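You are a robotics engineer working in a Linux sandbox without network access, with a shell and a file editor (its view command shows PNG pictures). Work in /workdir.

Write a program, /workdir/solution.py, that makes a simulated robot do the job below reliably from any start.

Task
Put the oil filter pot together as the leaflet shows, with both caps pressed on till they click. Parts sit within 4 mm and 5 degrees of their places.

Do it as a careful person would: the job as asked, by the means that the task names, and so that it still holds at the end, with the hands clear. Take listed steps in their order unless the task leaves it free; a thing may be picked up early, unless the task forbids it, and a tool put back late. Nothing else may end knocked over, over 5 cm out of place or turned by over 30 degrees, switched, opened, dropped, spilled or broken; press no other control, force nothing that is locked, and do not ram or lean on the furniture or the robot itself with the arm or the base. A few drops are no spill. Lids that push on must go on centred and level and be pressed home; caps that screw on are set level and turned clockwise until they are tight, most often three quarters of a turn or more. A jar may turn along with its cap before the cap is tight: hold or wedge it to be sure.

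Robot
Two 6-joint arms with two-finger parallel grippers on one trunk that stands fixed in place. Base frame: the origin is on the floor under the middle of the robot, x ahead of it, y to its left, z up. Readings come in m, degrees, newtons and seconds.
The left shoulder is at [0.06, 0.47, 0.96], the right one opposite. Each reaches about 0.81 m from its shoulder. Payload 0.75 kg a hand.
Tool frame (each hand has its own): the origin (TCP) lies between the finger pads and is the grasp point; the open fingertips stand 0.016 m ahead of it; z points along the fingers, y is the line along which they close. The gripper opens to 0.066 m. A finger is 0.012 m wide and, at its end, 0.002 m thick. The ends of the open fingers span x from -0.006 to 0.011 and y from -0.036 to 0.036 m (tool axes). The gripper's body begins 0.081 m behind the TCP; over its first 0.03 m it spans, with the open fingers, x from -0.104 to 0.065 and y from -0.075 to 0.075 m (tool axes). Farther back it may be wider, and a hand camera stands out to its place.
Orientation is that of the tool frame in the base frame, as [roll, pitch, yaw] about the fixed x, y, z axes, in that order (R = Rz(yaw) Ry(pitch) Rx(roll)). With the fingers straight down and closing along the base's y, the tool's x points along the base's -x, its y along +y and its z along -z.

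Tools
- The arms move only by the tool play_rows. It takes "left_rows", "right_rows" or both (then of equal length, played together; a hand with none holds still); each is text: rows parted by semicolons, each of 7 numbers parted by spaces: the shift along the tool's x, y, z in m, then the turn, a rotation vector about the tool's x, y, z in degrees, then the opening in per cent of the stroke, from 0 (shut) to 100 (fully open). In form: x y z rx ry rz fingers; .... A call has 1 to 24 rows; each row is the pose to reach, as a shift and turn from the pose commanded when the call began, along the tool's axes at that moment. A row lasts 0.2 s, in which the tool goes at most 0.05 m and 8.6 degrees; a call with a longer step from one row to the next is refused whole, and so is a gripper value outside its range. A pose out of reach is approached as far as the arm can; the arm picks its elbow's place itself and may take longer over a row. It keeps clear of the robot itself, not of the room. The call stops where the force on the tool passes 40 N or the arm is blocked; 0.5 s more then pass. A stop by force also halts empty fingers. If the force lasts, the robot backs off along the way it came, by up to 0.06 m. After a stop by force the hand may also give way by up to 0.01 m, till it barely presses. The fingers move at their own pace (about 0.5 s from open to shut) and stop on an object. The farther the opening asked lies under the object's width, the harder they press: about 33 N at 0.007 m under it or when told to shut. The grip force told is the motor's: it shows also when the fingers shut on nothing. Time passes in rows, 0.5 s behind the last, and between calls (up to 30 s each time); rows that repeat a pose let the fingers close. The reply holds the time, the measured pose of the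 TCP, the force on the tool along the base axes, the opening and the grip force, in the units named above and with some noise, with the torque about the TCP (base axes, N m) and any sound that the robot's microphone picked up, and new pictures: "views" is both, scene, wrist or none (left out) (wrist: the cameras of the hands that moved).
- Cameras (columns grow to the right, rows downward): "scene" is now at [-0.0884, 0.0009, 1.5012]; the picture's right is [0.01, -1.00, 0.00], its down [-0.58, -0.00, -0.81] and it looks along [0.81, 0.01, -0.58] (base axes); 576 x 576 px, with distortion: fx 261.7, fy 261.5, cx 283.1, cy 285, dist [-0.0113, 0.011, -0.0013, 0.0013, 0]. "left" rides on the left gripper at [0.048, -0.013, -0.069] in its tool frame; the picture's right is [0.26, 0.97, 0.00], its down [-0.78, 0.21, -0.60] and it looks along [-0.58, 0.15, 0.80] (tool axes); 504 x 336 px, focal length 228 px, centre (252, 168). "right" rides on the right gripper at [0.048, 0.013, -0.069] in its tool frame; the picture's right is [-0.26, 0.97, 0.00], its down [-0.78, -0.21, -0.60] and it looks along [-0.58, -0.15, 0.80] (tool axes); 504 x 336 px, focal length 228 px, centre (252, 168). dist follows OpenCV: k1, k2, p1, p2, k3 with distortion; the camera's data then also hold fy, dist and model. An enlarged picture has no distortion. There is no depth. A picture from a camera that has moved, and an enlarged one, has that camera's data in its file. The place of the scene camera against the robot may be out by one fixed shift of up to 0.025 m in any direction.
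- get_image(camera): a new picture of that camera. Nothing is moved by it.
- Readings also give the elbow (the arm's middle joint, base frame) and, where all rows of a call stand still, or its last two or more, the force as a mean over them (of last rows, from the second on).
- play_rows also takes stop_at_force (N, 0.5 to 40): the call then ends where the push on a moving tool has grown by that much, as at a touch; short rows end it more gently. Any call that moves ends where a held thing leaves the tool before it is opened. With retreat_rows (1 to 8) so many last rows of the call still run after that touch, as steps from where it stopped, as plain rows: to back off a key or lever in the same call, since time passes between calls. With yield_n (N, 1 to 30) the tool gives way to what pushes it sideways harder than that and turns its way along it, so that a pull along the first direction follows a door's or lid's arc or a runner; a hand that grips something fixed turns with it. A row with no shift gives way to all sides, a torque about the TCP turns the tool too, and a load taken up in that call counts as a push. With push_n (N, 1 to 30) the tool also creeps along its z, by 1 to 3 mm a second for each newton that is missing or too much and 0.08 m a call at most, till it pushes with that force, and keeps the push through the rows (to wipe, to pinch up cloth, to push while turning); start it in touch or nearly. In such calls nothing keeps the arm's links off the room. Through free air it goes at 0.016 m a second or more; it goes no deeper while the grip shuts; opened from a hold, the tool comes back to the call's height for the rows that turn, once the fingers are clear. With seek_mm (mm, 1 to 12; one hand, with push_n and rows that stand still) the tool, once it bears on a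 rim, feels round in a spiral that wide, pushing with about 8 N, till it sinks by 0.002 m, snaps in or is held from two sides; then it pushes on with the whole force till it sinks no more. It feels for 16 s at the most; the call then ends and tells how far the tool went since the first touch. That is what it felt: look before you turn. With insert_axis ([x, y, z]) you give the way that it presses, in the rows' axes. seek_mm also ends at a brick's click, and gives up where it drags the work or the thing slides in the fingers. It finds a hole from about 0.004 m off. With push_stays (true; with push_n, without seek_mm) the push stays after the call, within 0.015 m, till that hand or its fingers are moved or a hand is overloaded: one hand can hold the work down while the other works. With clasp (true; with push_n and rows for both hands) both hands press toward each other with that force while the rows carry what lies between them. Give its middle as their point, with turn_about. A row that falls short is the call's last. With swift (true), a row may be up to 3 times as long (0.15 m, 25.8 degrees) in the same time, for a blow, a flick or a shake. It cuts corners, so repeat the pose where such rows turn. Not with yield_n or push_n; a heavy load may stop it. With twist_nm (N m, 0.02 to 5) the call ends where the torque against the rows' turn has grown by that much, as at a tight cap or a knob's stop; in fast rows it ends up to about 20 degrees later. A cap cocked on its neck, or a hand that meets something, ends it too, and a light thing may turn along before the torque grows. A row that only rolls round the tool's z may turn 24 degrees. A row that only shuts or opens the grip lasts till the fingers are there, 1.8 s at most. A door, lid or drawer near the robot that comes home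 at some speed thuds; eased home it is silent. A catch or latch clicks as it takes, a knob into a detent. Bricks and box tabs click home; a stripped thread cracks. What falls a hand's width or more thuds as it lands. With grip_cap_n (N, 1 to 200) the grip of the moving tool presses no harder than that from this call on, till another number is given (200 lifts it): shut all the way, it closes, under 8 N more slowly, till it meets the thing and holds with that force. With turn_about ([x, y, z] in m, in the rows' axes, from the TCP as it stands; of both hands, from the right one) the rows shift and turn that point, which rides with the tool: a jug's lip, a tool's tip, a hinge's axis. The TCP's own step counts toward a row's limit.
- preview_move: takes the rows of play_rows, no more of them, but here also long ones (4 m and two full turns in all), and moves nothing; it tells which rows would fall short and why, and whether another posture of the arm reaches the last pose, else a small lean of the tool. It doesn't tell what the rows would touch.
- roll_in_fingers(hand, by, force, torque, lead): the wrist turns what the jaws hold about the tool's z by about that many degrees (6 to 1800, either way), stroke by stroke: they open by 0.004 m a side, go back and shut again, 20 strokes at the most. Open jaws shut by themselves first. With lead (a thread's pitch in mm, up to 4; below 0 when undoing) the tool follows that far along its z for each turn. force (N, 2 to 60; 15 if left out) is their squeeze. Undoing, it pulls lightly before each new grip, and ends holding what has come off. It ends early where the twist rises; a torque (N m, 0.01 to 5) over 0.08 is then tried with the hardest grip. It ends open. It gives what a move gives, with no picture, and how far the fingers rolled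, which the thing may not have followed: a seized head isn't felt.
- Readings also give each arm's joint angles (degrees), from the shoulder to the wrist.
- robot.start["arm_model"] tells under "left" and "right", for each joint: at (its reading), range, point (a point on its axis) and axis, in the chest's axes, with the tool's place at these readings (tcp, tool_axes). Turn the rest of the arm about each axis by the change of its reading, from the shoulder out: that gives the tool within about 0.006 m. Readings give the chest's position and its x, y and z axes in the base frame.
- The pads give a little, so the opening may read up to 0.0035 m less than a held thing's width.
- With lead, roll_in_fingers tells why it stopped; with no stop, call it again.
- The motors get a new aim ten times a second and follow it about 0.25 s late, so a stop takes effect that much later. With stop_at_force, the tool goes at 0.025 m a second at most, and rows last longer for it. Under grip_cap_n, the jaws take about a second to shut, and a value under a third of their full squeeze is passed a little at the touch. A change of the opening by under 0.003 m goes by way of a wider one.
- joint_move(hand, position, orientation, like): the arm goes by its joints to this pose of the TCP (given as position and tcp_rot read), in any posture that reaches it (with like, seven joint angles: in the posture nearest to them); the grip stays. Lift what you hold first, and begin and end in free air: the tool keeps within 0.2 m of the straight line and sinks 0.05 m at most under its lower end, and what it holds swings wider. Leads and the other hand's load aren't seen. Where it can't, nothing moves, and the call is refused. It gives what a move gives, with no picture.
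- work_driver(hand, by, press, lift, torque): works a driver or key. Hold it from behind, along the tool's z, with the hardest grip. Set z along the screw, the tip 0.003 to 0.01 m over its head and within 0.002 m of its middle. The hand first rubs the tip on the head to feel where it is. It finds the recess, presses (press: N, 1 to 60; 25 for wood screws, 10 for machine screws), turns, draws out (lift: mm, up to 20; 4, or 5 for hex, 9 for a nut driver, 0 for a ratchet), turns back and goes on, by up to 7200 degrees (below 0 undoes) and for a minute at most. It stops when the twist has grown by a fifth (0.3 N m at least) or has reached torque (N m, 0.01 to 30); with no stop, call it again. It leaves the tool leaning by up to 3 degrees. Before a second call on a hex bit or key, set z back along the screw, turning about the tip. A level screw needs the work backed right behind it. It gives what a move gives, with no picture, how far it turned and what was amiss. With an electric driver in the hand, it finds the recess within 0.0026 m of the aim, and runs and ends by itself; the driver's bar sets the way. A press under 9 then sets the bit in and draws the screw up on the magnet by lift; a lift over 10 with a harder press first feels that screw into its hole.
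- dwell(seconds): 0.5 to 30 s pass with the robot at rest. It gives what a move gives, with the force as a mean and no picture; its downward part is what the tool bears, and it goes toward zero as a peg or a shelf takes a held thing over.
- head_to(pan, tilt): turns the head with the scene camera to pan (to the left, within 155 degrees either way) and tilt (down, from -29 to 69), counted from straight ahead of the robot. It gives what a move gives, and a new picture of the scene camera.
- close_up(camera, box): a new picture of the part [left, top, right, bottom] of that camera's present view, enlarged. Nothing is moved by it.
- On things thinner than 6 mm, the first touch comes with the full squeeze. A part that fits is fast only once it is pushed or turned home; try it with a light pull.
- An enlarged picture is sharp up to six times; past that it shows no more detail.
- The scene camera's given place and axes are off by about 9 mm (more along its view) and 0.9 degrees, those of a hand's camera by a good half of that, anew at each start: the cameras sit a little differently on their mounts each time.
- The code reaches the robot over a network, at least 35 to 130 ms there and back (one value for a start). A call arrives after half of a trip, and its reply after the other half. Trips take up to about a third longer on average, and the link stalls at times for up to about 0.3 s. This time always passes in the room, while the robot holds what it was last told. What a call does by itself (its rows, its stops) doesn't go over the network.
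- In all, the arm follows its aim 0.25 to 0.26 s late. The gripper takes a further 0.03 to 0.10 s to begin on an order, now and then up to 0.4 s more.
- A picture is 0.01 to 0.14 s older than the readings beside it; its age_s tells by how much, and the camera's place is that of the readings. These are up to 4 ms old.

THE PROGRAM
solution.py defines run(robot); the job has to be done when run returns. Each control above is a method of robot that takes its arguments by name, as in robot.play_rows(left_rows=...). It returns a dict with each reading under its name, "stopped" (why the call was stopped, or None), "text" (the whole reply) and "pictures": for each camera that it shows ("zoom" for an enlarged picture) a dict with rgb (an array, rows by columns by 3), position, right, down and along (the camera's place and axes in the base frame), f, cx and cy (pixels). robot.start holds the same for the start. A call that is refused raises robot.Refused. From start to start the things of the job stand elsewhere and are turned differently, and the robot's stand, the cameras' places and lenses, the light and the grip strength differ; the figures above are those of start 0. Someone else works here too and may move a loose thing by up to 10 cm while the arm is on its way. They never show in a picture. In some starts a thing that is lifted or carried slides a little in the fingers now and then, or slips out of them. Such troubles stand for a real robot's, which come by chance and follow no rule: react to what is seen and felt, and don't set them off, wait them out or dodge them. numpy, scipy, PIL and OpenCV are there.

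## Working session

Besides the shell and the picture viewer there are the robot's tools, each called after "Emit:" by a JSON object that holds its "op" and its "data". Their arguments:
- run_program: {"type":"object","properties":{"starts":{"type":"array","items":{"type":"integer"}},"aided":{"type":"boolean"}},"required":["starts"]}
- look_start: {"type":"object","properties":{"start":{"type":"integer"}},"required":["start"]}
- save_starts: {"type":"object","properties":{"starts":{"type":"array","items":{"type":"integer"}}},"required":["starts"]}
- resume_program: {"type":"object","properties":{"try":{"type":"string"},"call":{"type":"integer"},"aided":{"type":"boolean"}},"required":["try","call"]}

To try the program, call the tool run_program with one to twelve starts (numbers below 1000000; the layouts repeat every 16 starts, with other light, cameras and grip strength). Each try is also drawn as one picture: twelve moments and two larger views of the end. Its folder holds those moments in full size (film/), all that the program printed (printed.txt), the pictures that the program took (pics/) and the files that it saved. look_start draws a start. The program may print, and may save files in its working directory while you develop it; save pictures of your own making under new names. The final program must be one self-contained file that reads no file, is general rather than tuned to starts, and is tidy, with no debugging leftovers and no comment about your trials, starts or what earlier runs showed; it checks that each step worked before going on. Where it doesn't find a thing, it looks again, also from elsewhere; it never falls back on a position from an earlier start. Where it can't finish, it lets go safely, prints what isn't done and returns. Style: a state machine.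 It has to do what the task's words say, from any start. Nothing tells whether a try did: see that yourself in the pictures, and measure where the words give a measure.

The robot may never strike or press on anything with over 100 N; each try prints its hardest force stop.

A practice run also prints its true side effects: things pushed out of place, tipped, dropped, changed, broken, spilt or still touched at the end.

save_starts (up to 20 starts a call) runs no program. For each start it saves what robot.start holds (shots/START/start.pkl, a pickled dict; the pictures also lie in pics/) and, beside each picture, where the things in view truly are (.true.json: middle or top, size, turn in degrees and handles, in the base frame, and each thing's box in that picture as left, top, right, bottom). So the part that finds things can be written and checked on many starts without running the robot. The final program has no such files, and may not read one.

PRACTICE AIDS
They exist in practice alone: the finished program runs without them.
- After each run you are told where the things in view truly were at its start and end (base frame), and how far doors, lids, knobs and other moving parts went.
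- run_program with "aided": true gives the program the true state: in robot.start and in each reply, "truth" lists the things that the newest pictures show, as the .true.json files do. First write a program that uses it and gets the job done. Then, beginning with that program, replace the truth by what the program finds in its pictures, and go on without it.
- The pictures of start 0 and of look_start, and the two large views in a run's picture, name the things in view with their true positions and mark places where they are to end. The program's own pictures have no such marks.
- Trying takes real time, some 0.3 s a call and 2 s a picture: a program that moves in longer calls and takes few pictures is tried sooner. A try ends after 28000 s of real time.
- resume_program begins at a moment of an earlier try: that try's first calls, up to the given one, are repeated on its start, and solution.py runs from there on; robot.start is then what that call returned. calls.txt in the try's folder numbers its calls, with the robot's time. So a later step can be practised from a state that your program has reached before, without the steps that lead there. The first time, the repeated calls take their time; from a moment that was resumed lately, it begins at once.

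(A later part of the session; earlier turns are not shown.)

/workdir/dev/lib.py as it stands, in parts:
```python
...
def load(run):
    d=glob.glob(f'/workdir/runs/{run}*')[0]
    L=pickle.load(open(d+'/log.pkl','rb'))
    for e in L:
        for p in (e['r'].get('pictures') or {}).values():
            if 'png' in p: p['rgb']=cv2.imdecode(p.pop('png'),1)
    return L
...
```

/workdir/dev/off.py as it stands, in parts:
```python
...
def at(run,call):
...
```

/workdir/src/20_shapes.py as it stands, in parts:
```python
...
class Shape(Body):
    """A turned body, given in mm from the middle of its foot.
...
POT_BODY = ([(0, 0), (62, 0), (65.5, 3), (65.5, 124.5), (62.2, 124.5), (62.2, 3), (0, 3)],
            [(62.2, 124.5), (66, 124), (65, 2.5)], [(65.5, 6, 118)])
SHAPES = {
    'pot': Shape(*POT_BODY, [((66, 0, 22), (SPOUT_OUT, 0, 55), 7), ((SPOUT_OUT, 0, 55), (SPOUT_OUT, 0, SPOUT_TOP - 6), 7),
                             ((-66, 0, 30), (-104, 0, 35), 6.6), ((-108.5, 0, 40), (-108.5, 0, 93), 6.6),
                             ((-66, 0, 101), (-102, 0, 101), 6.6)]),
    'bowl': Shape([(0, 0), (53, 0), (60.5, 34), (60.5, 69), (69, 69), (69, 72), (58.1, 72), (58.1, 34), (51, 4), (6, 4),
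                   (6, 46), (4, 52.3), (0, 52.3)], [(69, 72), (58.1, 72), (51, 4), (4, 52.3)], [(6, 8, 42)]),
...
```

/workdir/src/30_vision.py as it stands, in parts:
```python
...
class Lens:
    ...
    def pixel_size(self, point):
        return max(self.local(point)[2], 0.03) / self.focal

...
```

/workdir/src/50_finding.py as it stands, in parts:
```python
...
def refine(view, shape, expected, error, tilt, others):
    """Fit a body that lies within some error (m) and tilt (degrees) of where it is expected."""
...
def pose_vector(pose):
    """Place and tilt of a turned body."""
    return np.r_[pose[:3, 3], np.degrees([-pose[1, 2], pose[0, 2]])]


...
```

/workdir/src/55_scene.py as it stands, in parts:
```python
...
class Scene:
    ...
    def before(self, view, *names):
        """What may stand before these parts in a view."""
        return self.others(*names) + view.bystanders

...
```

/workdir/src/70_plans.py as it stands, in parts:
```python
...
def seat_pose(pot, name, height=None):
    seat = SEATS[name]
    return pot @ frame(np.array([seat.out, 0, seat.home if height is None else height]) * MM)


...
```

```bash
cd /workdir && cat src/80_job.py dev/devrun.py dev/mk.sh dev/off.py dev/p1.py dev/sk.py dev/lib.py
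```

```text
# ---------------------------------------------------------------- the job

PARKED = {'left': (0.34, 0.50, 1.30, -15, 65), 'right': (0.30, -0.36, 1.32, 20, 65)}
SURVEY = {'left': [(0.34, 0.30, 1.18, -90, 30), (0.48, 0.31, 1.15, -80, 10), (0.42, 0.42, 1.17, -90, 0),
                   (0.39, 0.37, 1.16, 50, -10), (0.47, 0.38, 1.19, 100, -20)],
          'right': [(0.28, -0.23, 1.18, 20, 15), (0.32, -0.23, 1.2, 0, 15), (0.32, -0.15, 1.14, 70, 0),
                    (0.41, -0.17, 1.14, 80, 15)]}


def stance(x, y, z, azimuth, lean):
    return frame((x, y, z), tool_rotation(azimuth, lean))


def outline_points(name, pose):
    return np.vstack([apply(pose, circle(radius, height, 12)) for radius, height in SHAPES[name].rims])


class Job:
    def __init__(self, robot):
        reply = dict(robot.start)
        self.hands = [Hand(robot, side, reply) for side in ('left', 'right')]
        self.scene = Scene(self.hands)
        self.fitted = []
        self.plan = self.host = None

    # -- helpers

    def look(self, hand, points=None):
        view = hand.look(points)
        view.bystanders = self.scene.partner(hand).bodies
        return view

    def travel(self, hand, goal, load=None):
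        bodies = self.scene.others(load and load.name) + self.scene.partner(hand).bodies
        corners, spare = route(self.scene, hand, goal, bodies, load)
        note('travel', hand.side, len(corners), round(spare * 1000))
        return hand.swing(corners)

    def host_of(self, name):
        seat = SEATS[name]
        if seat.host == 'spout':
            return seat_pose(self.scene.poses['pot'], name, 0)
        return self.scene.poses[seat.host]

    def station_observer(self):
        plan, scene = self.plan, self.scene
        observer, seat = scene.partner(plan.hand), SEATS[plan.name]
        waiting = raised(plan.goal, BOARD_Z + (seat.entry + 7) * MM - plan.goal[2, 3])
        worker = hand_shape(round(HANDLING[plan.name].width))
        bodies = scene.others(plan.name) + [(worker, plan.tool_for(waiting)), (SHAPES[plan.name], waiting)]
        obstacles = bodies + [(worker, plan.tool_for(pose)) for pose in (plan.goal, raised(waiting, 0.04))] + plan.hand.bodies
        target = np.array([*plan.goal[:2, 3], BOARD_Z + seat.entry * MM])
        tools = stations(scene, observer, target, (0.2, 0.24, 0.28, 0.32, 0.36), obstacles)
        if clearance(scene, observer, [observer.pose], STROKE, obstacles)[0] > 0.015:
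            tools.append(observer.pose)
        part, host = (np.vstack([apply(pose, circle(radius + 0.002, height + 0.002, 10)) for radius, height in SHAPES[name].rims])
                      for name, pose in ((plan.name, waiting), (seat.host, self.host_of(plan.name))))
        seen = visible_from(observer, tools, np.vstack([part, host]), bodies)
        rays = np.array([target - apply(tool, observer.mount[:3, 3]) for tool in tools])
        own = unit((target - apply(plan.tool_for(waiting), plan.hand.mount[:3, 3]))[:2])
        merits = np.sqrt(seen[:, :len(part)].mean(1) * seen[:, len(part):].mean(1)) - 0.8 * np.linalg.norm(rays, axis=1) \
            - 0.25 * (unit(rays)[:, :2] @ own) ** 2 - 1.5 * (unit(rays)[:, 2] + 0.62) ** 2 + 0.08 * np.array([separation(tool, observer.pose)[0] < 0.002 for tool in tools])
        best = tools[merits.argmax()]
        note('observer', len(tools), merits.max().round(2), rays[merits.argmax()].round(2))
        if separation(best, observer.pose)[0] > 0.002:
            self.travel(observer, best)

    def measure(self, error):
        """See from both hands where the held part and its seat are. Gives the part's pose."""
        plan, scene = self.plan, self.scene
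        names, expected = (plan.name, SEATS[plan.name].host), (plan.hand.pose @ plan.in_hand, self.host)
        sightings = []
        for hand in (plan.hand, scene.partner(plan.hand)):
            foreign = hand is not plan.hand
            view = self.look(hand, np.vstack([outline_points(*pair) for pair in zip(names, expected)]))
            for index, (name, pose) in enumerate(zip(names, expected)):
                others = scene.before(view, *names, 'pot') + [(SHAPES[names[1 - index]], expected[1 - index])]
                others += [(BODIES['pot'], scene.poses['pot'])] * ('pot' not in names)
                fit = refine(view, BODIES[name], pose, error + 0.004 * foreign, (5, 1.5)[index], others)
                note('  ', hand.side, name, 'sup %.2f seen %.2f' % (fit.support, fit.seen), ((pose_vector(fit.pose) - pose_vector(pose)) * [1e3, 1e3, 1e3, 1, 1]).round(1))
                sketch(view, name, fit, others)
                if fit.support > 0.55 and fit.seen > 0.2:
                    sightings.append((index, SHAPES[name].radius, view, fit, foreign))
        part, self.host = combine(expected, [[error] * 3 + [4, 4], [error] * 3 + [0.7, 0.7]], sightings)
        plan.in_hand = inverse(plan.hand.pose) @ part
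        return part

    def over_seat(self, height):
        """The tool's pose that holds the part over its seat, with its foot at a height in mm above the pot's."""
        plan, host = self.plan, SEATS[self.plan.name].host
        part = plan.hand.pose @ plan.in_hand
        above = (height - (SEATS[host].home if host in SEATS else 0)) * MM
        return plan.tool_for(frame(apply(self.host, UP * above), turn_onto(part[:3, 2], self.host[:3, 2]) @ part[:3, :3]))

    def foot_height(self):
        host = SEATS[self.plan.name].host
        return (inverse(self.host) @ self.plan.hand.pose @ self.plan.in_hand)[2, 3] / MM + (SEATS[host].home if host in SEATS else 0)

    # -- states

    def prepare(self):
        for hand in self.hands:
            hand.swing([hand.joints_for(stance(*PARKED[hand.side]))])
            found = hand.find_fingers(hand.look(), False)
            picture = hand.robot.close_up(camera=hand.side, box=[102, 30, 402, 230])['pictures']['zoom']
            note('fingers', found, hand.find_fingers(hand.view_of(picture, STROKE), found))
        return 'survey'

    def survey(self):
        views = []
        for hand in self.hands:
            for spot in SURVEY[hand.side]:
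                hand.swing([hand.joints_for(stance(*spot))])
                views.append(hand.look())
        scene = self.scene
        note('missing', scene.find_large(views))
        scene.find_spout(views)
        scene.find_board(views)
        scene.learn_colours(views)
        for name in SMALL:
            note(name, scene.find_small([view for view in views if view.hand.side == 'left'], name))
        note({name: (pose[:3, 3] * 1000).round().tolist() for name, pose in scene.poses.items()})
        return 'choose'

    def choose(self):
        if len(self.fitted) == len(SEATS):
            return 'finish'
        self.plan = plan_part(self.scene, list(SEATS)[len(self.fitted)])
        note('PLAN', self.plan.name, self.plan.hand.side, self.plan.final, round(self.plan.cost, 1))
        return 'approach'

    def approach(self):
        plan, scene = self.plan, self.scene
        hand, name = plan.hand, plan.name
        hand.opening = STROKE
        partner = scene.partner(hand)
        if clearance(scene, hand, [backed_off(plan.pick, name), backed_off(plan.pick, name, 2)], STROKE, partner.bodies).min() < 0.02:
            self.travel(partner, stance(*PARKED[partner.side]))
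        self.travel(hand, backed_off(plan.pick, name))
        pose = scene.poses[name]
        view = self.look(hand, apply(pose, circle(SHAPES[name].radius + 0.018, SHAPES[name].height / 2, 12)))
        fits = scene.recognise(view, name, pose[:3, 3], 0.02)
        note('seen', [(round(f.support, 2), round(f.seen, 2), ((pose_vector(f.pose) - pose_vector(pose)) * [1e3, 1e3, 1e3, 1, 1]).round(1)) for f in fits[:2]])
        fit = refine(view, BODIES[name], fits[0].pose, 0.004, 1.5, scene.before(view, name))
        sketch(view, name, fit, scene.before(view, name))
        note('refined', round(fit.support, 2), ((pose_vector(fit.pose) - pose_vector(pose)) * [1e3, 1e3, 1e3, 1, 1]).round(1))
        part = plan.pick @ plan.in_hand
        scene.poses[name] = frame(fit.pose[:3, 3], turn_onto(part[:3, 2], fit.pose[:3, 2]) @ part[:3, :3])
        plan.pick = plan.tool_for(scene.poses[name])
        return 'grasp'

    def grasp(self):
        plan = self.plan
        hand, name = plan.hand, plan.name
        hand.opening = HANDLING[name].opening * MM
        hand.settle(backed_off(plan.pick, name, 0.8), 2 * MM, 3)
        hand.slide(backed_off(plan.pick, name, 0.45))
        stopped = hand.slide(raised(plan.pick, 0.003), 0.025, stop_at_force=12)
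        hand.settle(plan.pick, 1.2 * MM, 3)
        note('down', stopped, ((hand.pose - plan.pick)[:3, 3] * 1000).round(1), hand.force)
        hand.set_fingers(0)
        note('gap', hand.gap, ((hand.pose - plan.pick)[:3, 3] * 1000).round(1))
        plan.in_hand = inverse(hand.pose) @ self.scene.poses[name]
        plan.in_hand[1, 3] = 0
        hand.slide(backed_off(plan.pick, name))
        note('lifted', hand.gap, hand.reply['stopped'])
        return 'carry' if plan.final else 'set_down'

    def set_down(self):
        plan = self.plan
        hand, down = plan.hand, plan.tool_for(plan.goal)
        self.travel(hand, backed_off(down, plan.name, 0.6), plan)
        hand.slide(raised(down, 0.01))
        hand.slide(raised(down, -0.005), 0.025, stop_at_force=6)
        self.scene.poses[plan.name] = plan.goal
        hand.set_fingers(HANDLING[plan.name].opening * MM)
        hand.slide(backed_off(down, plan.name))
        return 'choose'

    def carry(self):
        plan = self.plan
        self.station_observer()
        waiting = raised(plan.goal, BOARD_Z + SEATS[plan.name].approach * MM - plan.goal[2, 3])
        self.travel(plan.hand, plan.tool_for(waiting), plan)
        self.host = self.host_of(plan.name)
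        return 'align'

    def offset(self):
        part = self.plan.hand.pose @ self.plan.in_hand
        return part[:3, 3], apply(self.host, UP * apply(inverse(self.host), part[:3, 3])[2]) - part[:3, 3]

    def align(self):
        plan = self.plan
        hand, seat = plan.hand, SEATS[plan.name]
        self.measure(0.007)
        note('align', (self.offset()[1] * 1000).round(1), round(self.foot_height(), 1))
        for height in (12, 6):
            hand.slide(self.over_seat(seat.entry + height))
            note('slid', (self.offset()[1] * 1000).round(1), round(self.foot_height(), 1))
        self.measure(0.003)
        note('align', (self.offset()[1] * 1000).round(1), round(self.foot_height(), 1))
        for _ in range(5):
            foot, shift = self.offset()
            if np.linalg.norm(shift) < 0.5 * MM:
                break
            hand.nudge(foot, 0.85 * shift)
            note('nudged', (self.offset()[1] * 1000).round(1), round(self.foot_height(), 1))
        return 'insert'

    def insert(self):
        plan = self.plan
        hand, seat = plan.hand, SEATS[plan.name]
        depth = (plan.goal[2, 3] - BOARD_Z) / MM if seat.release else seat.home - 5
        for _ in range(2):
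            stopped = hand.slide(shifted(hand.pose, self.offset()[1] + self.host[:3, 2] * (depth - self.foot_height()) * MM), 0.02, stop_at_force=7)
            note('inserted', bool(stopped), round(self.foot_height(), 1), depth, hand.force, hand.reply.get('heard'), (self.offset()[1] * 1000).round(1))
            if not stopped or self.foot_height() < seat.home + 3:
                break
        if self.foot_height() > seat.entry - 2.5 and getattr(self, 'tries', 0) < 3:
            self.tries = getattr(self, 'tries', 0) + 1
            hand.slide(self.over_seat(seat.approach))
            return 'align'
        return 'press' if plan.name in CAPS else 'release'

    def pushes(self, forces):
        hand = self.plan.hand
        extra = lambda: [l for l in hand.reply['text'].split('\n') if not l.startswith(('time_s', 'left_', 'right_', 'chest', 'head', 'left joints', 'right joints'))]
        if 'click' in hand.reply.get('heard', ''):
            return True
        for force in forces:
            hand.push(-UP, force, 1.6)
            note('push', force, round(self.foot_height(), 1), hand.force, (self.offset()[1] * 1000).round(1), extra())
            clicked = 'click' in str(hand.reply.get('heard', ''))
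            if self.plan.name == 'spout cap':
                self.look(self.scene.partner(hand), outline_points(self.plan.name, hand.pose @ self.plan.in_hand))
            if clicked or self.foot_height() < SEATS[self.plan.name].home - 6:
                break
        hand.play([np.eye(4)] * 3)
        note('after', round(self.foot_height(), 1), hand.force, extra())
        return clicked

    def press(self):
        plan = self.plan
        hand = plan.hand
        if not self.pushes((8, 12, 16, 20, 25, 30)):
            hand.set_fingers((HANDLING[plan.name].width + 8) * MM)
            note('opened', round(self.foot_height(), 1), hand.force)
            top = apply(self.host, UP * ((SEATS[plan.name].home - (55.5 if plan.name == 'clamp cap' else 0)) * MM + SHAPES[plan.name].height))
            tool = shifted(hand.pose, top - apply(hand.pose, (-0.002 if tilt_of(hand.pose) < 170 else PINCH_X, 0, TIP_Z)))
            hand.slide(raised(hand.pose, 0.03))
            hand.set_fingers(0)
            hand.slide(raised(tool, 0.012))
            hand.slide(raised(tool, 0.006))
            hand.slide(raised(tool, -0.002), 0.02, stop_at_force=7)
            plan.in_hand = inverse(tool) @ frame(top - UP * SHAPES[plan.name].height)
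            self.pushes((8, 12, 16, 20, 25, 30))
            hand.slide(raised(hand.pose, 0.03))
        return 'release'

    def release(self):
        plan = self.plan
        hand = plan.hand
        hand.set_fingers((HANDLING[plan.name].width + 8) * MM)
        note('opened', round(self.foot_height(), 1), hand.force, hand.reply.get('heard'))
        hand.slide(raised(hand.pose, (SEATS[plan.name].approach - self.foot_height()) * MM))
        hand.set_fingers(STROKE)
        self.scene.poses[plan.name] = seat_pose(self.scene.poses['pot'], plan.name)
        self.fitted.append(plan.name)
        for looker in self.hands:
            self.look(looker, outline_points(plan.name, self.scene.poses[plan.name]))
        return 'choose'

    def finish(self):
        for hand in self.hands:
            self.travel(hand, stance(*PARKED[hand.side]))


def run(robot):
    job, state = Job(robot), 'prepare'
    while state:
        state = getattr(job, state)()


# ---- development wrapper (not part of the final program)
import pickle as _pickle, base64 as _b64, time as _time, traceback as _tb
np.set_printoptions(suppress=True, linewidth=200, legacy='1.25')
class Recorder:
    def __init__(s, robot):
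        s._r = robot; s.start = robot.start; s.Refused = robot.Refused; s.log = []; s.truth = {}; s.tag = None; s.notes = []; s.snaps = []; s.sketches = []
        s._note('start', {}, robot.start)
    def _note(s, name, kw, r):
        for t in r.get('truth') or []: s.truth[t['name']] = t
        r = dict(r); r['pictures'] = {c: {**{k: v for k, v in p.items() if k != 'rgb'}, 'png': cv2.imencode('.png', p['rgb'])[1]} for c, p in (r.get('pictures') or {}).items()}
        s.log.append(dict(name=name, kw=kw, r=r, tag=s.tag))
    def __getattr__(s, name):
        def call(**kw):
            r = getattr(s._r, name)(**kw); s._note(name, kw, r); return r
        return call
    def save(s):
        _pickle.dump(s.log, open('log.pkl', 'wb')); _pickle.dump(s.snaps, open('snaps.pkl', 'wb')); _pickle.dump(s.sketches, open('sketches.pkl', 'wb'))
        open('notes.txt', 'w').write('\n'.join(s.notes) + '\n')
_rec = None
_first = 0
def note(*a): _rec.notes.append('%d ' % (len(_rec.log) - 1 + _first) + ' '.join(map(str, a)))
def sketch(view, name, fit, others):
    p = visible_outline(view, BODIES[name], others)(fit.pose)[0]
    _rec.sketches.append((len(_rec.log) - 1, name, view.project(apply(fit.pose, p)), fit.pose, view.pose))
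def _freeze(x):
    if isinstance(x, Hand): return ('hand', x.side)
    if isinstance(x, Plan): return ('plan', {k: _freeze(v) for k, v in vars(x).items()})
    return x
def _thaw(x, job):
    if isinstance(x, tuple) and x and isinstance(x[0], str) and x[0] == 'hand': return next(h for h in job.hands if h.side == x[1])
    if isinstance(x, tuple) and x and isinstance(x[0], str) and x[0] == 'plan': return Plan(**{k: _thaw(v, job) for k, v in x[1].items()})
    return x
def _snap(job):
    return _pickle.dumps(dict(job={k: _freeze(v) for k, v in vars(job).items() if k not in ('hands', 'scene', 'views')},
        scene={k: v for k, v in vars(job.scene).items() if k != 'hands'},
        hands=[{k: v for k, v in vars(h).items() if k not in ('robot', 'reply')} for h in job.hands]))
def _restore(robot, blob):
    d = _pickle.loads(blob); start = robot.start
    robot.start = {**start, 'pictures': {s: dict(position=[0, 0, 0], right=[1, 0, 0], down=[0, 1, 0], along=[0, 0, 1]) for s in ('left', 'right')}}
    job = Job(robot)
    for h, v in zip(job.hands, d['hands']): vars(h).update(v)
    vars(job.scene).update(d['scene']); vars(job).update({k: _thaw(v, job) for k, v in d['job'].items()})
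    return job
def run(robot):
    global _rec, _first
    _rec = Recorder(robot); t0 = _time.time()
    try:
        if 'RESUME' in globals(): _first, state, blob = _pickle.loads(_b64.b64decode(RESUME)); job = _restore(_rec, blob)
        else: job, state = Job(_rec), 'prepare'
        while state:
            _rec.tag = state; _rec.snaps.append((len(_rec.log) - 1 + _first, state, _snap(job)))
            note('==', state, '%.0fs cpu %.0f' % (_time.time() - t0, _time.process_time()))
            if 'STOP' in globals() and STOP(job, state): break
            state = getattr(job, state)()
    except Exception:
        note(_tb.format_exc()); raise
    finally: _rec.save()
#!/bin/bash
# usage: mk.sh [-r RUN CALL [STATE]] [extra.py ...]
cd /workdir; : > /tmp/resume.py
if [ "$1" = "-r" ]; then python3 - "$2" "$3" > /tmp/resume.py <<'P'
import sys,glob,pickle,base64
S=pickle.load(open(glob.glob(f'/workdir/runs/{sys.argv[1]}*')[0]+'/snaps.pkl','rb'))
c,_,st=sys.argv[2].partition(':')
s=[s for s in S if s[0]==int(c) and (not st or s[1]==st)][0]; print('RESUME = %r'%base64.b64encode(pickle.dumps(s))); print('resume',s[:2],file=sys.stderr)
P
shift 3; fi
cat src/*.py "$@" /tmp/resume.py dev/devrun.py > solution.py; python3 -c "import ast;ast.parse(open('solution.py').read())"
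# offline: rebuild the job at a snapshot and the view of a call
from lib import *
exec(open('/workdir/dev/devrun.py').read().split('def run(robot)')[0])
def note(*a): print(*a)
def sketch(*a): pass
class Stub:
    pass
def at(run,call):
    d=glob.glob(f'/workdir/runs/{run}*')[0]; L=load(run); S=_pickle.load(open(d+'/snaps.pkl','rb')); first=S[0][0]
    s=[s for s in S if s[0]<call][-1]; r=Stub(); r.start=[e['r'] for e in L[:call-first+1] if 'left_position' in e['r']][-1]
    job=_restore(r,s[2]); e=L[call-first]; view=None
    if e['r']['pictures']:
        h=[h for h in job.hands if h.side==e['kw']['camera']][0]
        view=h.view_of(list(e['r']['pictures'].values())[0],h.gap); view.bystanders=job.scene.partner(h).bodies
    return job,view
from cover import *
class Rb: start=load('008_start9')[0]['r']
def scene_of(k):
    H=[Hand(Rb,s,dict(Rb.start)) for s in('left','right')]; S=Scene(H); Ly=layout(k); S.board=Ly.pop('board'); S.poses=Ly; return S
def show(p):
    if p is None: return 'NONE'
    lean=angle_between(p.in_hand[:3,2],-UP)*np.sign(p.in_hand[0,2]*-1)
    return '%s%s %d c%.1f'%(p.hand.side[0],'' if p.final else ' RELAY',round(lean),p.cost)+(' z%d'%round((p.goal[2,3]-BOARD_Z)*1000) if SEATS.get(p.name) and SEATS[p.name].release and p.final else '')
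if __name__=='__main__':
  for k in map(int,sys.argv[1:]):
    S=scene_of(k); t0=time.time(); out=[]
    for n in SEATS:
        if n in S.poses: out.append(n[:5]+': '+show(plan_part(S,n)))
        S.poses[n]=seat_pose(S.poses['pot'],n)
    print(k,' | '.join(out),'%.0fs'%(time.time()-t0),flush=True)
# sk.py RUN FROM TO [cols width]: pictures of a run with the fitted outlines
from lib import *
d=glob.glob(f'/workdir/runs/{sys.argv[1]}*')[0]; L=load(sys.argv[1]); K=pickle.load(open(d+'/sketches.pkl','rb')); first=pickle.load(open(d+'/snaps.pkl','rb'))[0][0]
ims=[]; pick=[int(x) for x in sys.argv[2].split(',')] if ',' in sys.argv[2] else range(int(sys.argv[2]),int(sys.argv[3])+1)
for i,e in enumerate(L):
    if i+first in pick and i:
        for p in e['r']['pictures'].values():
            im=cv2.resize(p['rgb'],None,fx=2,fy=2,interpolation=cv2.INTER_CUBIC)
            for n,k in enumerate([k for k in K if k[0]==i]):
                for u in (k[2]+.5)*2-.5: cv2.circle(im,(int(u[0]*16),int(u[1]*16)),26,[(0,255,0),(0,255,255),(255,0,255)][n%3],-1,cv2.LINE_AA,4)
            cv2.putText(im,f"{i+first} {e['kw']['camera']} {e['tag']}",(5,36),0,1.2,(255,255,0),3); ims.append(im)
cols=int(sys.argv[4]) if len(sys.argv)>4 else 4
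sv('/tmp/a.png',tile(ims,cols,int(sys.argv[5]) if len(sys.argv)>5 else 450)); print(len(ims))
import glob,pickle,sys,os,time
for f in sorted(glob.glob('/workdir/src/*.py')): exec(compile(open(f).read(),f,'exec'))
def load(run):
    d=glob.glob(f'/workdir/runs/{run}*')[0]
    L=pickle.load(open(d+'/log.pkl','rb'))
    for e in L:
        for p in (e['r'].get('pictures') or {}).values():
            if 'png' in p: p['rgb']=cv2.imdecode(p.pop('png'),1)
    return L
def sv(f,im): cv2.imwrite(f,im[...,::-1])
def dots(v,Xs,k=1,col=(0,255,0),im=None):
    if im is None: im=cv2.resize(v.rgb,None,fx=k,fy=k,interpolation=cv2.INTER_CUBIC)
    for X in Xs:
        for u in (v.project(X)+.5)*k-.5:
            if np.all(np.abs(u)<5000): cv2.circle(im,(int(u[0]*16),int(u[1]*16)),10,col,-1,cv2.LINE_AA,4)
    return im
def tile(ims,cols,w=None):
    if w: ims=[cv2.resize(i,(w,int(i.shape[0]*w/i.shape[1])),interpolation=cv2.INTER_AREA) for i in ims]
    H=max(i.shape[0] for i in ims); W=max(i.shape[1] for i in ims)
    M=np.zeros((H*((len(ims)+cols-1)//cols),W*cols,3),np.uint8)
    for k,i in enumerate(ims): M[(k//cols)*H:(k//cols)*H+i.shape[0],(k%cols)*W:(k%cols)*W+i.shape[1]]=i
    return M
np.set_printoptions(suppress=True,linewidth=200,legacy='1.25')
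```

```bash
cd /workdir; cat dev/cover.py dev/top.py dev/s3.py dev/s4.py; ls runs shots
```

```text
from lib import *
import json
NAMES={'pot':'oil filter pot','bowl':'filter bowl','support disc':'support disc','felt ring':'felt filter ring','cartridge':'charcoal cartridge','clamp cap':'clamp cap','strainer':'mesh strainer','lid':'oil pot lid','spout cap':'spout cap','board':'oil pot board'}
def truth_poses(T):
    out={}
    for n,t in NAMES.items():
        if t not in T: continue
        t=T[t]; c=np.array(t['centre'])
        if n=='board': out[n]=frame([*c[:2],BOARD_Z],about_z(t['yaw']+90)); continue
        R=np.eye(3)
        if n=='pot': R=about_z(t['yaw']+180); c=c+R[:,0]*.0023
        if t['tilt']:
            bx=T['oil pot board']['centre'][0] if 'oil pot board' in T else T['oil filter pot']['centre'][0]
            R=about_y(t['tilt']*np.sign(c[0]-bx)); out[n]=frame(c-R[:,2]*SHAPES[n].height/2,R)
        else: out[n]=frame([*c[:2],t['foot_top_z'][0]],R)
    return out
def layout(k):
    T={}
    for f in glob.glob(f'/workdir/shots/{k}/pics/*.true.json'):
        for t in json.load(open(f))['things']: T[t['name']]=t
    if k==7: T['oil pot board']=dict(centre=[.495,.0,.92],yaw=-90)
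    return truth_poses(T)
if __name__=='__main__':
    class Rb: start=load('008_start9')[0]['r']
    LY=[layout(k) for k in range(16)]; rng=np.random.default_rng(0)
    for side,names,count in (('left',('pot','bowl'),5),('right',('pot','strainer','lid'),4)):
        h=Hand(Rb,side); pic=Rb.start['pictures'][side]; v=h.view_of(pic,STROKE)
        cands=[]
        while len(cands)<260:
            p=np.array([rng.uniform(.28,.58),rng.uniform(.05,.65) if side=='left' else rng.uniform(-.3,.0),rng.uniform(1.14,1.22)]).round(2); az=int(rng.integers(-18,18)*10); le=int(rng.integers(-5,7)*5)
            P=frame(p,tool_rotation(az,le)); j=h.joints_for(P)
            if h.leeway(P)>8 and abs(j[5])<150 and (side=='left' or p[1]>-.24 or p[2]>1.2): cands.append((*p,az,le))
        cells=[];big=[]
        for c in cands:
            v.pose=frame(c[:3],tool_rotation(*c[3:]))@h.mount; a=[];b=[]
            for Ly in LY:
                B=Ly['board']; g=apply(B,lattice(span(.13,.043),np.arange(-.08,.46,.045),[.005])); g=g[(g[:,1]>.04)&(np.linalg.norm((g-Ly['pot'][:3,3])[:,:2],axis=1)>.1)&(np.linalg.norm((g-Ly['bowl'][:3,3])[:,:2],axis=1)>.11)]
                if side=='left':
                    ok=unhidden(v,g,[(SHAPES[n],Ly[n]) for n in('pot','bowl')])&(np.linalg.norm(g-v.eye,axis=1)<.45)
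                    for d in ((.02,0,0),(-.02,0,0),(0,.02,0),(0,-.02,0)): ok&=v.shows(v.project(g+d))
                    a.append(ok)
                for n in names:
                    S=SHAPES[n]; X=apply(Ly[n],circle(*S.rims[0],16)); b.append(v.shows(v.project(X)).mean()>.7 and np.linalg.norm(X.mean(0)-v.eye)<.45)
            cells.append(np.concatenate(a) if a else np.zeros(1)); big.append(b)
        cells=np.array(cells,float);big=np.array(big,float)
        def val(s): c=cells[s].sum(0);b=big[s].sum(0); return (1-.2**c).mean()*2+(1-.45**b).mean()
        best=None
        for t in range(6):
            s=list(rng.integers(0,len(cands),count))
            for it in range(3):
                for i in range(count): s[i]=max(range(len(cands)),key=lambda j:val(s[:i]+[j]+s[i+1:])-(j in s[:i]+s[i+1:]))
            if best is None or val(s)>val(best): best=s
        print(side,val(best),(cells[best].sum(0)>0).mean(),(cells[best].sum(0)>1).mean(),[np.bincount(b.astype(int)) for b in big[best].sum(0).reshape(16,-1).T])
        for i in best: print('  ',cands[i],h.joints_for(frame(cands[i][:3],tool_rotation(*cands[i][3:]))).round(),big[i].reshape(16,-1).mean(0).round(1))
from cover import *
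COL={'pot':(220,0,0),'bowl':(150,150,160),'support disc':(90,120,200),'felt ring':(255,255,255),'cartridge':(20,20,20),'clamp cap':(255,140,0),'strainer':(0,160,160),'lid':(255,90,90),'spout cap':(160,0,160)}
def draw(Ly,title='',S=470):
    im=np.full((int(.5*S),int(1.25*S),3),100,np.uint8)
    px=lambda p:(int((.68-p[1])*S),int((.75-p[0])*S))
    cv2.fillPoly(im,[np.array([px(p) for p in apply(Ly['board'],[(.1,.47,0),(.1,-.47,0),(-.1,-.47,0),(-.1,.47,0)])])],(190,160,120))
    for y in(.47,-.47):
        for r in(.58,.68): cv2.circle(im,px((.06,y)),int(r*S),(0,255,0) if r<.6 else (255,255,0),1)
    for n,P in Ly.items():
        if n=='board': continue
        cv2.circle(im,px(P[:3,3]),int(SHAPES[n].radius*S),COL[n],-1)
        if n=='pot':
            cv2.line(im,px(P[:3,3]),px(apply(P,[.112,0,0])),COL[n],6); cv2.line(im,px(apply(P,[-.066,0,0])),px(apply(P,[-.115,0,0])),(0,0,0),6)
        t=angle_between(P[:3,2],UP)
        if t>3: cv2.putText(im,'%d'%t,px(P[:3,3]),0,.4,(0,255,0),1)
    cv2.putText(im,title,(4,16),0,.55,(255,255,0),1)
    return im
if __name__=='__main__':
    sv('/tmp/a.png',tile([draw(layout(k),'L%d bx %.3f n%d'%(k,layout(k)['board'][0,3],len(layout(k)))) for k in range(16)],3))
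from cover import *
def pic(e): return list(e['r']['pictures'].values())[0]
def dataset(run):
    L=load(run)
    class R: start=L[0]['r']
    A={h:Hand(R,h,dict(R.start)) for h in ('left','right')}
    for h,a in A.items():
        for i,e in enumerate([e for e in L if e['tag']=='fingers' and e['kw'].get('camera')==h]): a.find_fingers(a.view_of(pic(e),STROKE),i>0)
    V=[A[e['kw']['camera']].view_of(pic(e),STROKE) for e in L if e['tag']=='survey' and e['name']=='get_image']
    k=int(glob.glob(f'/workdir/runs/{run}*')[0].split('start')[1])
    return A,V,layout(k%16)
if __name__=='__main__':
  for run in sys.argv[1:]:
    A,V,T=dataset(run); t0=time.time()
    S=[s for v in V for n in LARGE for s in rough_sightings(v,n)]
    print(run,time.time()-t0)
    for n in LARGE:
        print(n,[(V.index(s.view),round(s.score,2),int(np.linalg.norm(s.pose[:3,3]-T[n][:3,3])*1000)) for s in S if s.name==n])
    stands=[]
    for n in LARGE:
        g={}
        for s in sorted(S,key=lambda s:s.score):
            if s.name==n and np.linalg.norm(s.pose[:3,3]-T[n][:3,3])<.05: g[s.view]=s
        stands.append(list(g.values()))
    t0=time.time(); P=calibrate(list(A.values()),stands); print(time.time()-t0)
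    for v in V: v.pose=v.hand.true_pose(v.joints)@v.hand.mount
    for a in A.values(): print(a.errors[:6].round(1),(a.errors[6:]*1000).round(1))
    for n,p,g in zip(LARGE,P,stands):
        print(n,((p-T[n][:3,3])*1000).round(1),[(*((s.pose[:3,3]-p)*1000).round().astype(int),round(angle_between(s.pose[:3,2],UP),1)) for s in g])
from s3 import *
for run in sys.argv[1:]:
    A,V,T=dataset(run); t0=time.time(); S=Scene(list(A.values()))
    S.find_large(V); S.find_spout(V); S.find_board(V); S.learn_colours(V); print(run,'%.1f'%(time.time()-t0)); t0=time.time()
    print(' ',[(n,((S.place(n)-T[n][:3,3])*1000).round()[:2]) for n in LARGE])
    VL=[v for v in V if v.hand.side=='left']
    for n in SMALL:
        ok=S.find_small(VL,n); print('  ',n,ok and (((S.place(n)-T[n][:3,3])*1000).round(),round(tilt_of(S.poses[n])),round(tilt_of(T[n]))))
    print('%.1f'%(time.time()-t0))
runs:
002_start1
003_start0
004_start11
005_start3
006_start11
007_start0
008_start0
008_start10
008_start13
008_start9
009_start11
010_start14
011_start14
011_start3
012_start3
013_start11
014_start11
015_start11
016_start11

shots:
0
1
10
11
12
13
14
15
2
3
4
5
6
7
8
9
```

```bash
cd /workdir/dev && python3 top.py; cat ../runs/013_start11/notes.txt | head -150
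```

```text
0 == prepare 0s cpu 1
3 fingers True True
6 fingers True True
6 == survey 22s cpu 1
25 missing []
25 support disc True
25 felt ring True
25 cartridge True
25 clamp cap True
25 spout cap True
25 {'strainer': [390.0, -105.0, 926.0], 'pot': [407.0, 111.0, 926.0], 'lid': [387.0, -277.0, 926.0], 'bowl': [345.0, 522.0, 926.0], 'support disc': [436.0, 289.0, 925.0], 'felt ring': [446.0, 374.0, 925.0], 'cartridge': [346.0, 374.0, 924.0], 'clamp cap': [529.0, 398.0, 915.0], 'spout cap': [284.0, 287.0, 913.0]}
25 == choose 123s cpu 35
25 PLAN bowl left True 0.9
25 == approach 128s cpu 40
25 travel left 1 10
27 seen [(0.87, 0.75, array([-0.7,  0.4, -0.1, -0.3, -0.1]))]
27 refined 0.87 [-0.7  0.3 -0.1 -0.3 -0.1]
27 == grasp 173s cpu 41
31 down None [-0.4  1.  -1. ] [0.5 0.2 2.5]
32 gap 0.0111 [-0.5  1.  -1.6]
33 lifted 0.0111 None
33 == carry 191s cpu 41
33 observer 20 0.2 [ 0.03  0.24 -0.08]
33 travel right 1 11
34 travel left 2 3
36 == align 219s cpu 41
37    left bowl sup 0.85 seen 0.28 [-0.2  0.2 -0.   0.1  0.6]
37    left pot sup 0.00 seen 0.00 [0. 0. 0. 0. 0.]
38    right bowl sup 0.76 seen 0.81 [ 1.   0.3  2.9 -0.4  0.3]
38    right pot sup 0.60 seen 0.56 [ 1.1 -0.9  1.5  0.1  0.4]
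38 align [ 0.7  1.3 -1.7] 1.2
42    left bowl sup 0.88 seen 0.28 [ 0.3 -0.2  0.3  0.   0.1]
42    left pot sup 0.00 seen 0.00 [0. 0. 0. 0. 0.]
43    right bowl sup 0.80 seen 0.81 [ 1.6 -0.9  3.9  0.  -0.1]
43    right pot sup 0.61 seen 0.55 [ 1.4 -1.4  3.2 -0.  -0.3]
43 align [-0.4 -0.3  0.1] 0.6
43 == insert 241s cpu 43
44 off [ 2.5 -1.2  1.4]
45 inserted None 55.1 50.5 [ 3.8 -4.5  1. ] None [0.2 1.  4.5]
45 == release 259s cpu 43
50 == choose 272s cpu 43
50 PLAN support disc left True 4.3
50 == approach 276s cpu 48
50 travel left 3 4
54 seen []
54 Traceback (most recent call last):
  File "solution.py", line 1602, in run
    state = getattr(job, state)()
  File "solution.py", line 1453, in approach
    fit = refine(view, BODIES[name], fits[0].pose, 0.004, 1.5, scene.before(view, name))
                                     ~~~~^^^
IndexError: list index out of range
```

View /tmp/a.png

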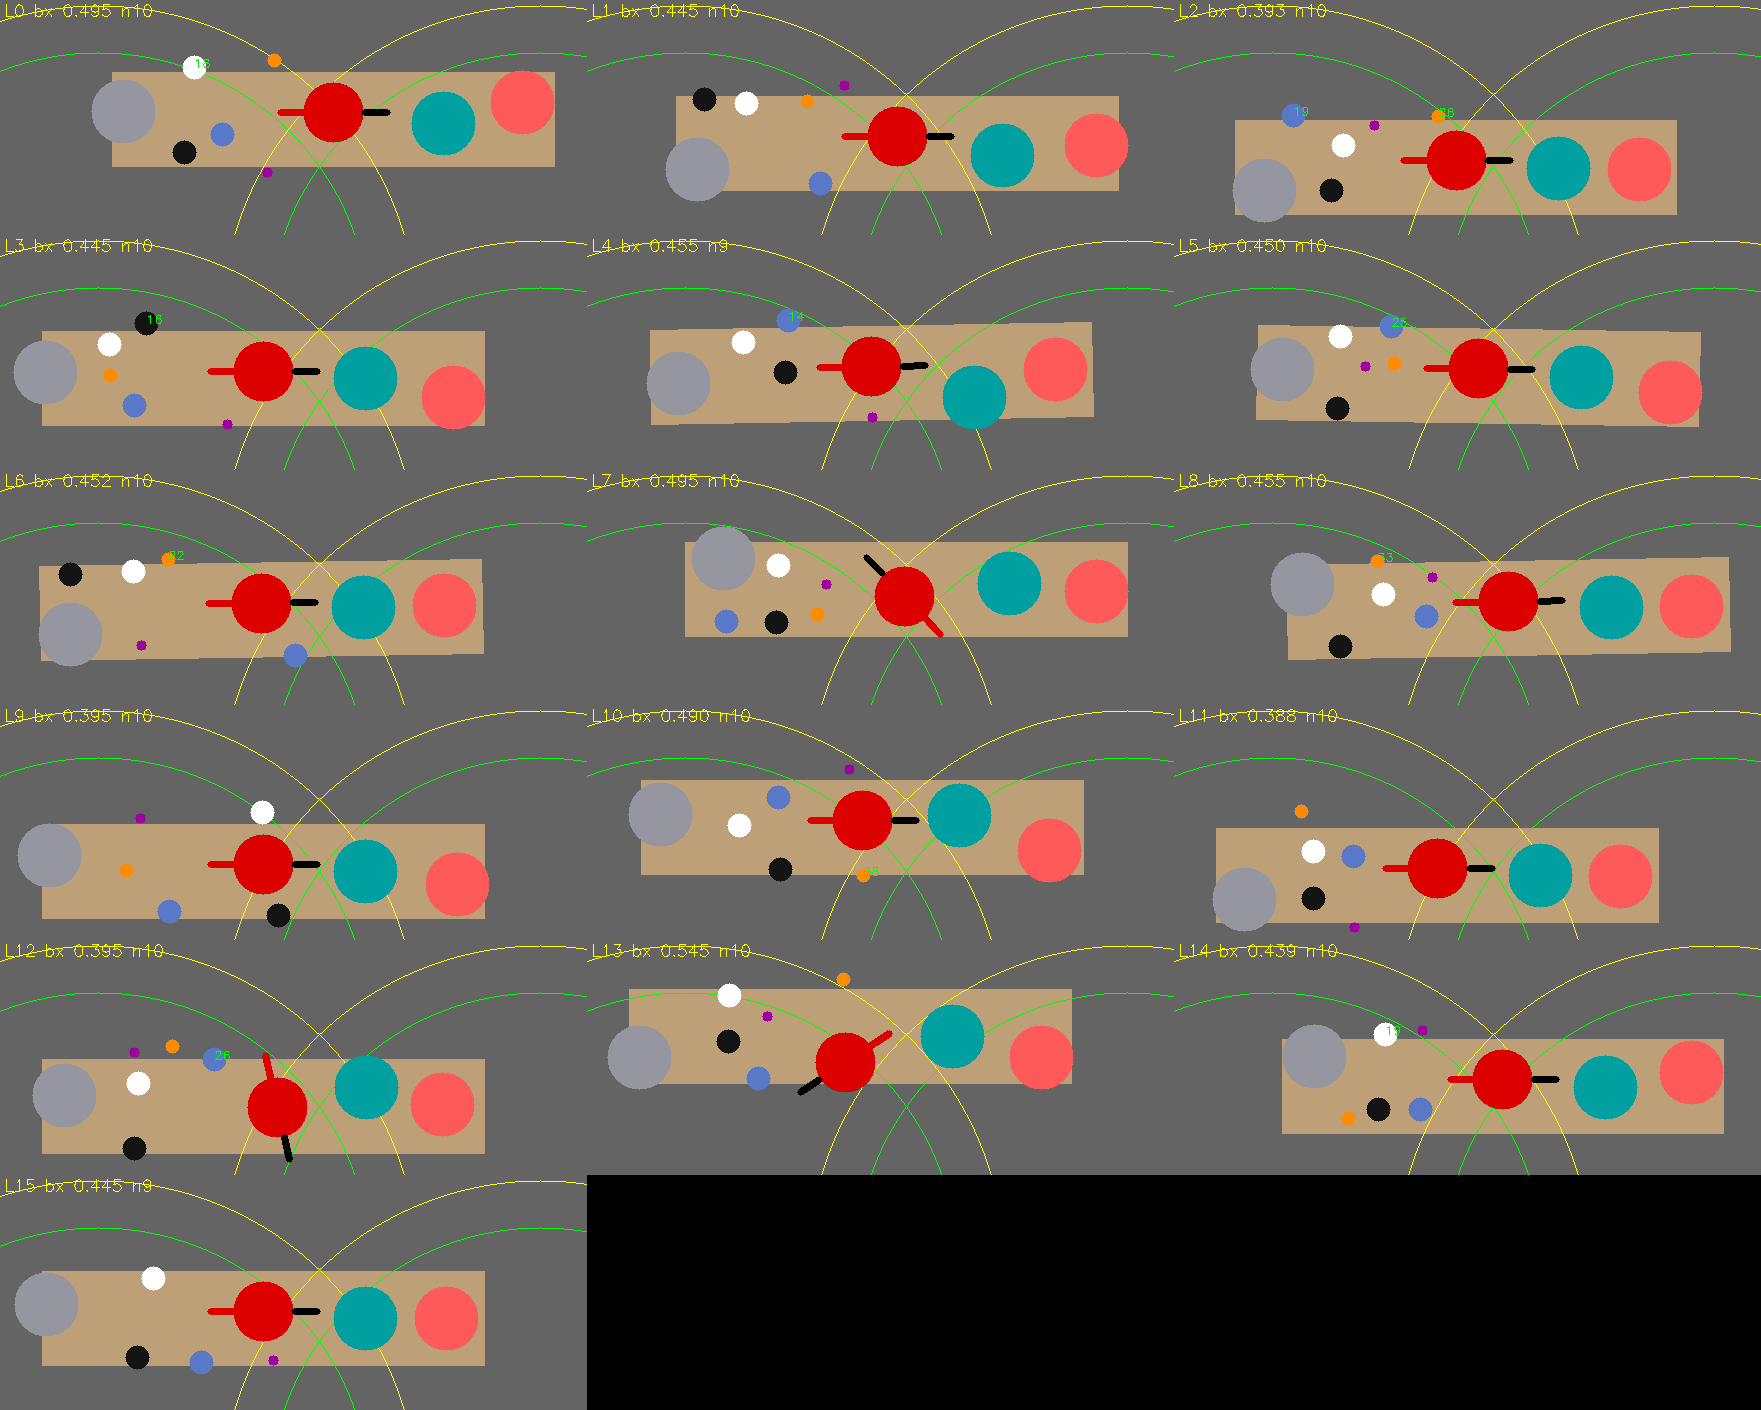

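```bash
cd /workdir/dev && cat > v1.py <<'E'
from off import *
import collections
# what is heard, and gaps when shut on nothing
for run in ('013','014','015','016'):
    L=load(run)
    print(run,[(i,e['name'],e['r'].get('heard')) for i,e in enumerate(L) if e['r'].get('heard')], collections.Counter(str(e['r'].get('stopped'))[:70] for e in L))
    print('  min gap',min(min(e['r'].get('left_finger_gap',1),e['r'].get('right_finger_gap',1)) for e in L))
prof=[(0, 0), (53, 0), (60.5, 34), (60.5, 69), (69, 69), (69, 72), (58.1, 72), (58.1, 34), (51, 4), (6, 4),(6, 46), (4, 52.3), (0, 52.3)]
R0=[(69, 72), (58.1, 72), (51, 4), (4, 52.3)]
variants={'old':Shape(prof,R0,[(6,8,42)]),'foot':Shape(prof,R0+[(53,0)],[(6,8,42)]),'wall':Shape(prof,R0+[(53,0)],[(6,8,42),(60.5,36,66)])}
for call in (27,37,38,43,49,50):
    job,view=at('013',call); p=job.plan
    pose=job.scene.poses['bowl'] if call==27 else seat_pose(job.scene.poses['pot'],'bowl') if call>48 else p.hand.pose@p.in_hand
    others=job.scene.before(view,'bowl')
    print(call,view.hand.side,view.pixel_size(pose[:3,3]).round(5),[(k,)+(lambda f:(round(f.support,2),round(f.seen,2),((pose_vector(f.pose)-pose_vector(pose))*[1e3,1e3,1e3,1,1]).round(1)))(refine(view,s,pose,.008,5,others)) for k,s in variants.items()])
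    if call in(38,43):
        pot=job.scene.poses['pot']
        print('  pot',[(r,)+(lambda f:(round(f.support,2),round(f.seen,2),((pose_vector(f.pose)-pose_vector(pot))*[1e3,1e3,1e3,1,1]).round(1)))(refine(view,Shape(*POT_BODY,ripple=r),pot,.008,1.5,job.scene.before(view,'pot','bowl')+[(SHAPES['bowl'],pose)])) for r in (0,.6,.9,1.2)])
E
python3 v1.py; python3 sk.py 013 38,43 0 2 900
```

```text
013 [] Counter({'None': 55})
  min gap 0.0111
014 [] Counter({'None': 52})
  min gap 0.0529
015 [(63, 'play_rows', 'snap'), (168, 'play_rows', 'thud, thud')] Counter({'None': 172, 'stopped in row 4 (left hand): the force on the tool changed by as much': 2})
  min gap 0.0
016 [(2, 'play_rows', 'snap'), (11, 'play_rows', 'pop')] Counter({'None': 55})
  min gap 0.0126
27 left 0.00056 [('old', 0.87, 0.75, array([-0.7,  0.3, -0.1, -0.3, -0.1])), ('foot', 0.87, 0.75, array([-0.7,  0.3, -0.1, -0.3, -0.1])), ('wall', 0.87, 0.75, array([-0.7,  0.3, -0.1, -0.3, -0.1]))]
37 left 0.00054 [('old', 0.85, 0.28, array([-0.2,  0.2, -0. ,  0.1,  0.6])), ('foot', 0.85, 0.28, array([-0.2,  0.2, -0. ,  0.1,  0.6])), ('wall', 0.85, 0.28, array([-0.2,  0.2, -0. ,  0.1,  0.6]))]
38 right 0.00071 [('old', 0.76, 0.81, array([ 0.4,  0.6,  2.9, -0.4,  0.3])), ('foot', 0.72, 0.85, array([ 1.9, -0.8,  2.8, -0.4,  0.4])), ('wall', 0.7, 0.86, array([ 2.1, -0.9,  2.8, -0.4,  0.4]))]
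  pot [(0, 0.6, 0.56, array([ 1.1, -0.9,  1.5,  0.1,  0.4])), (0.6, 0.6, 0.56, array([ 1.1, -0.9,  1.5,  0.1,  0.4])), (0.9, 0.6, 0.55, array([ 2.2, -1.1, -0.1, -0.4, -0.6])), (1.2, 0.61, 0.56, array([ 2.1,  0. ,  0.2,  0.2, -0.5]))]
43 right 0.0007 [('old', 0.78, 0.81, array([ 1.6, -0.5,  3.9,  0. ,  0.3])), ('foot', 0.76, 0.84, array([ 2.3, -1.1,  3.9,  0. ,  0.3])), ('wall', 0.73, 0.86, array([ 2.3, -1.2,  3.9,  0. ,  0.3]))]
  pot [(0, 0.62, 0.55, array([ 1.9, -1.5, -1.4, -1.3, -0.5])), (0.6, 0.62, 0.55, array([ 1.9, -1.5, -1.4, -1.3, -0.5])), (0.9, 0.6, 0.55, array([ 2.1, -1.3, -0.6, -0.7, -0.6])), (1.2, 0.61, 0.56, array([ 2. , -0.3, -0.3, -0.1, -0.4]))]
49 left 0.00061 [('old', 0.93, 0.79, array([ 1.1, -0.7, -1.6,  0.1,  0.2])), ('foot', 0.93, 0.79, array([ 1.1, -0.7, -1.6,  0.1,  0.2])), ('wall', 0.93, 0.79, array([ 1.1, -0.7, -1.6,  0.1,  0.2]))]
50 right 0.00046 [('old', 0.83, 1.0, array([ 3.1,  0.2,  0.7, -0.2, -0.1])), ('foot', 0.83, 0.84, array([ 3.1,  0.2,  0.7, -0.2, -0.1])), ('wall', 0.83, 0.78, array([ 3.1,  0.2,  0.7, -0.2, -0.1]))]
2
```

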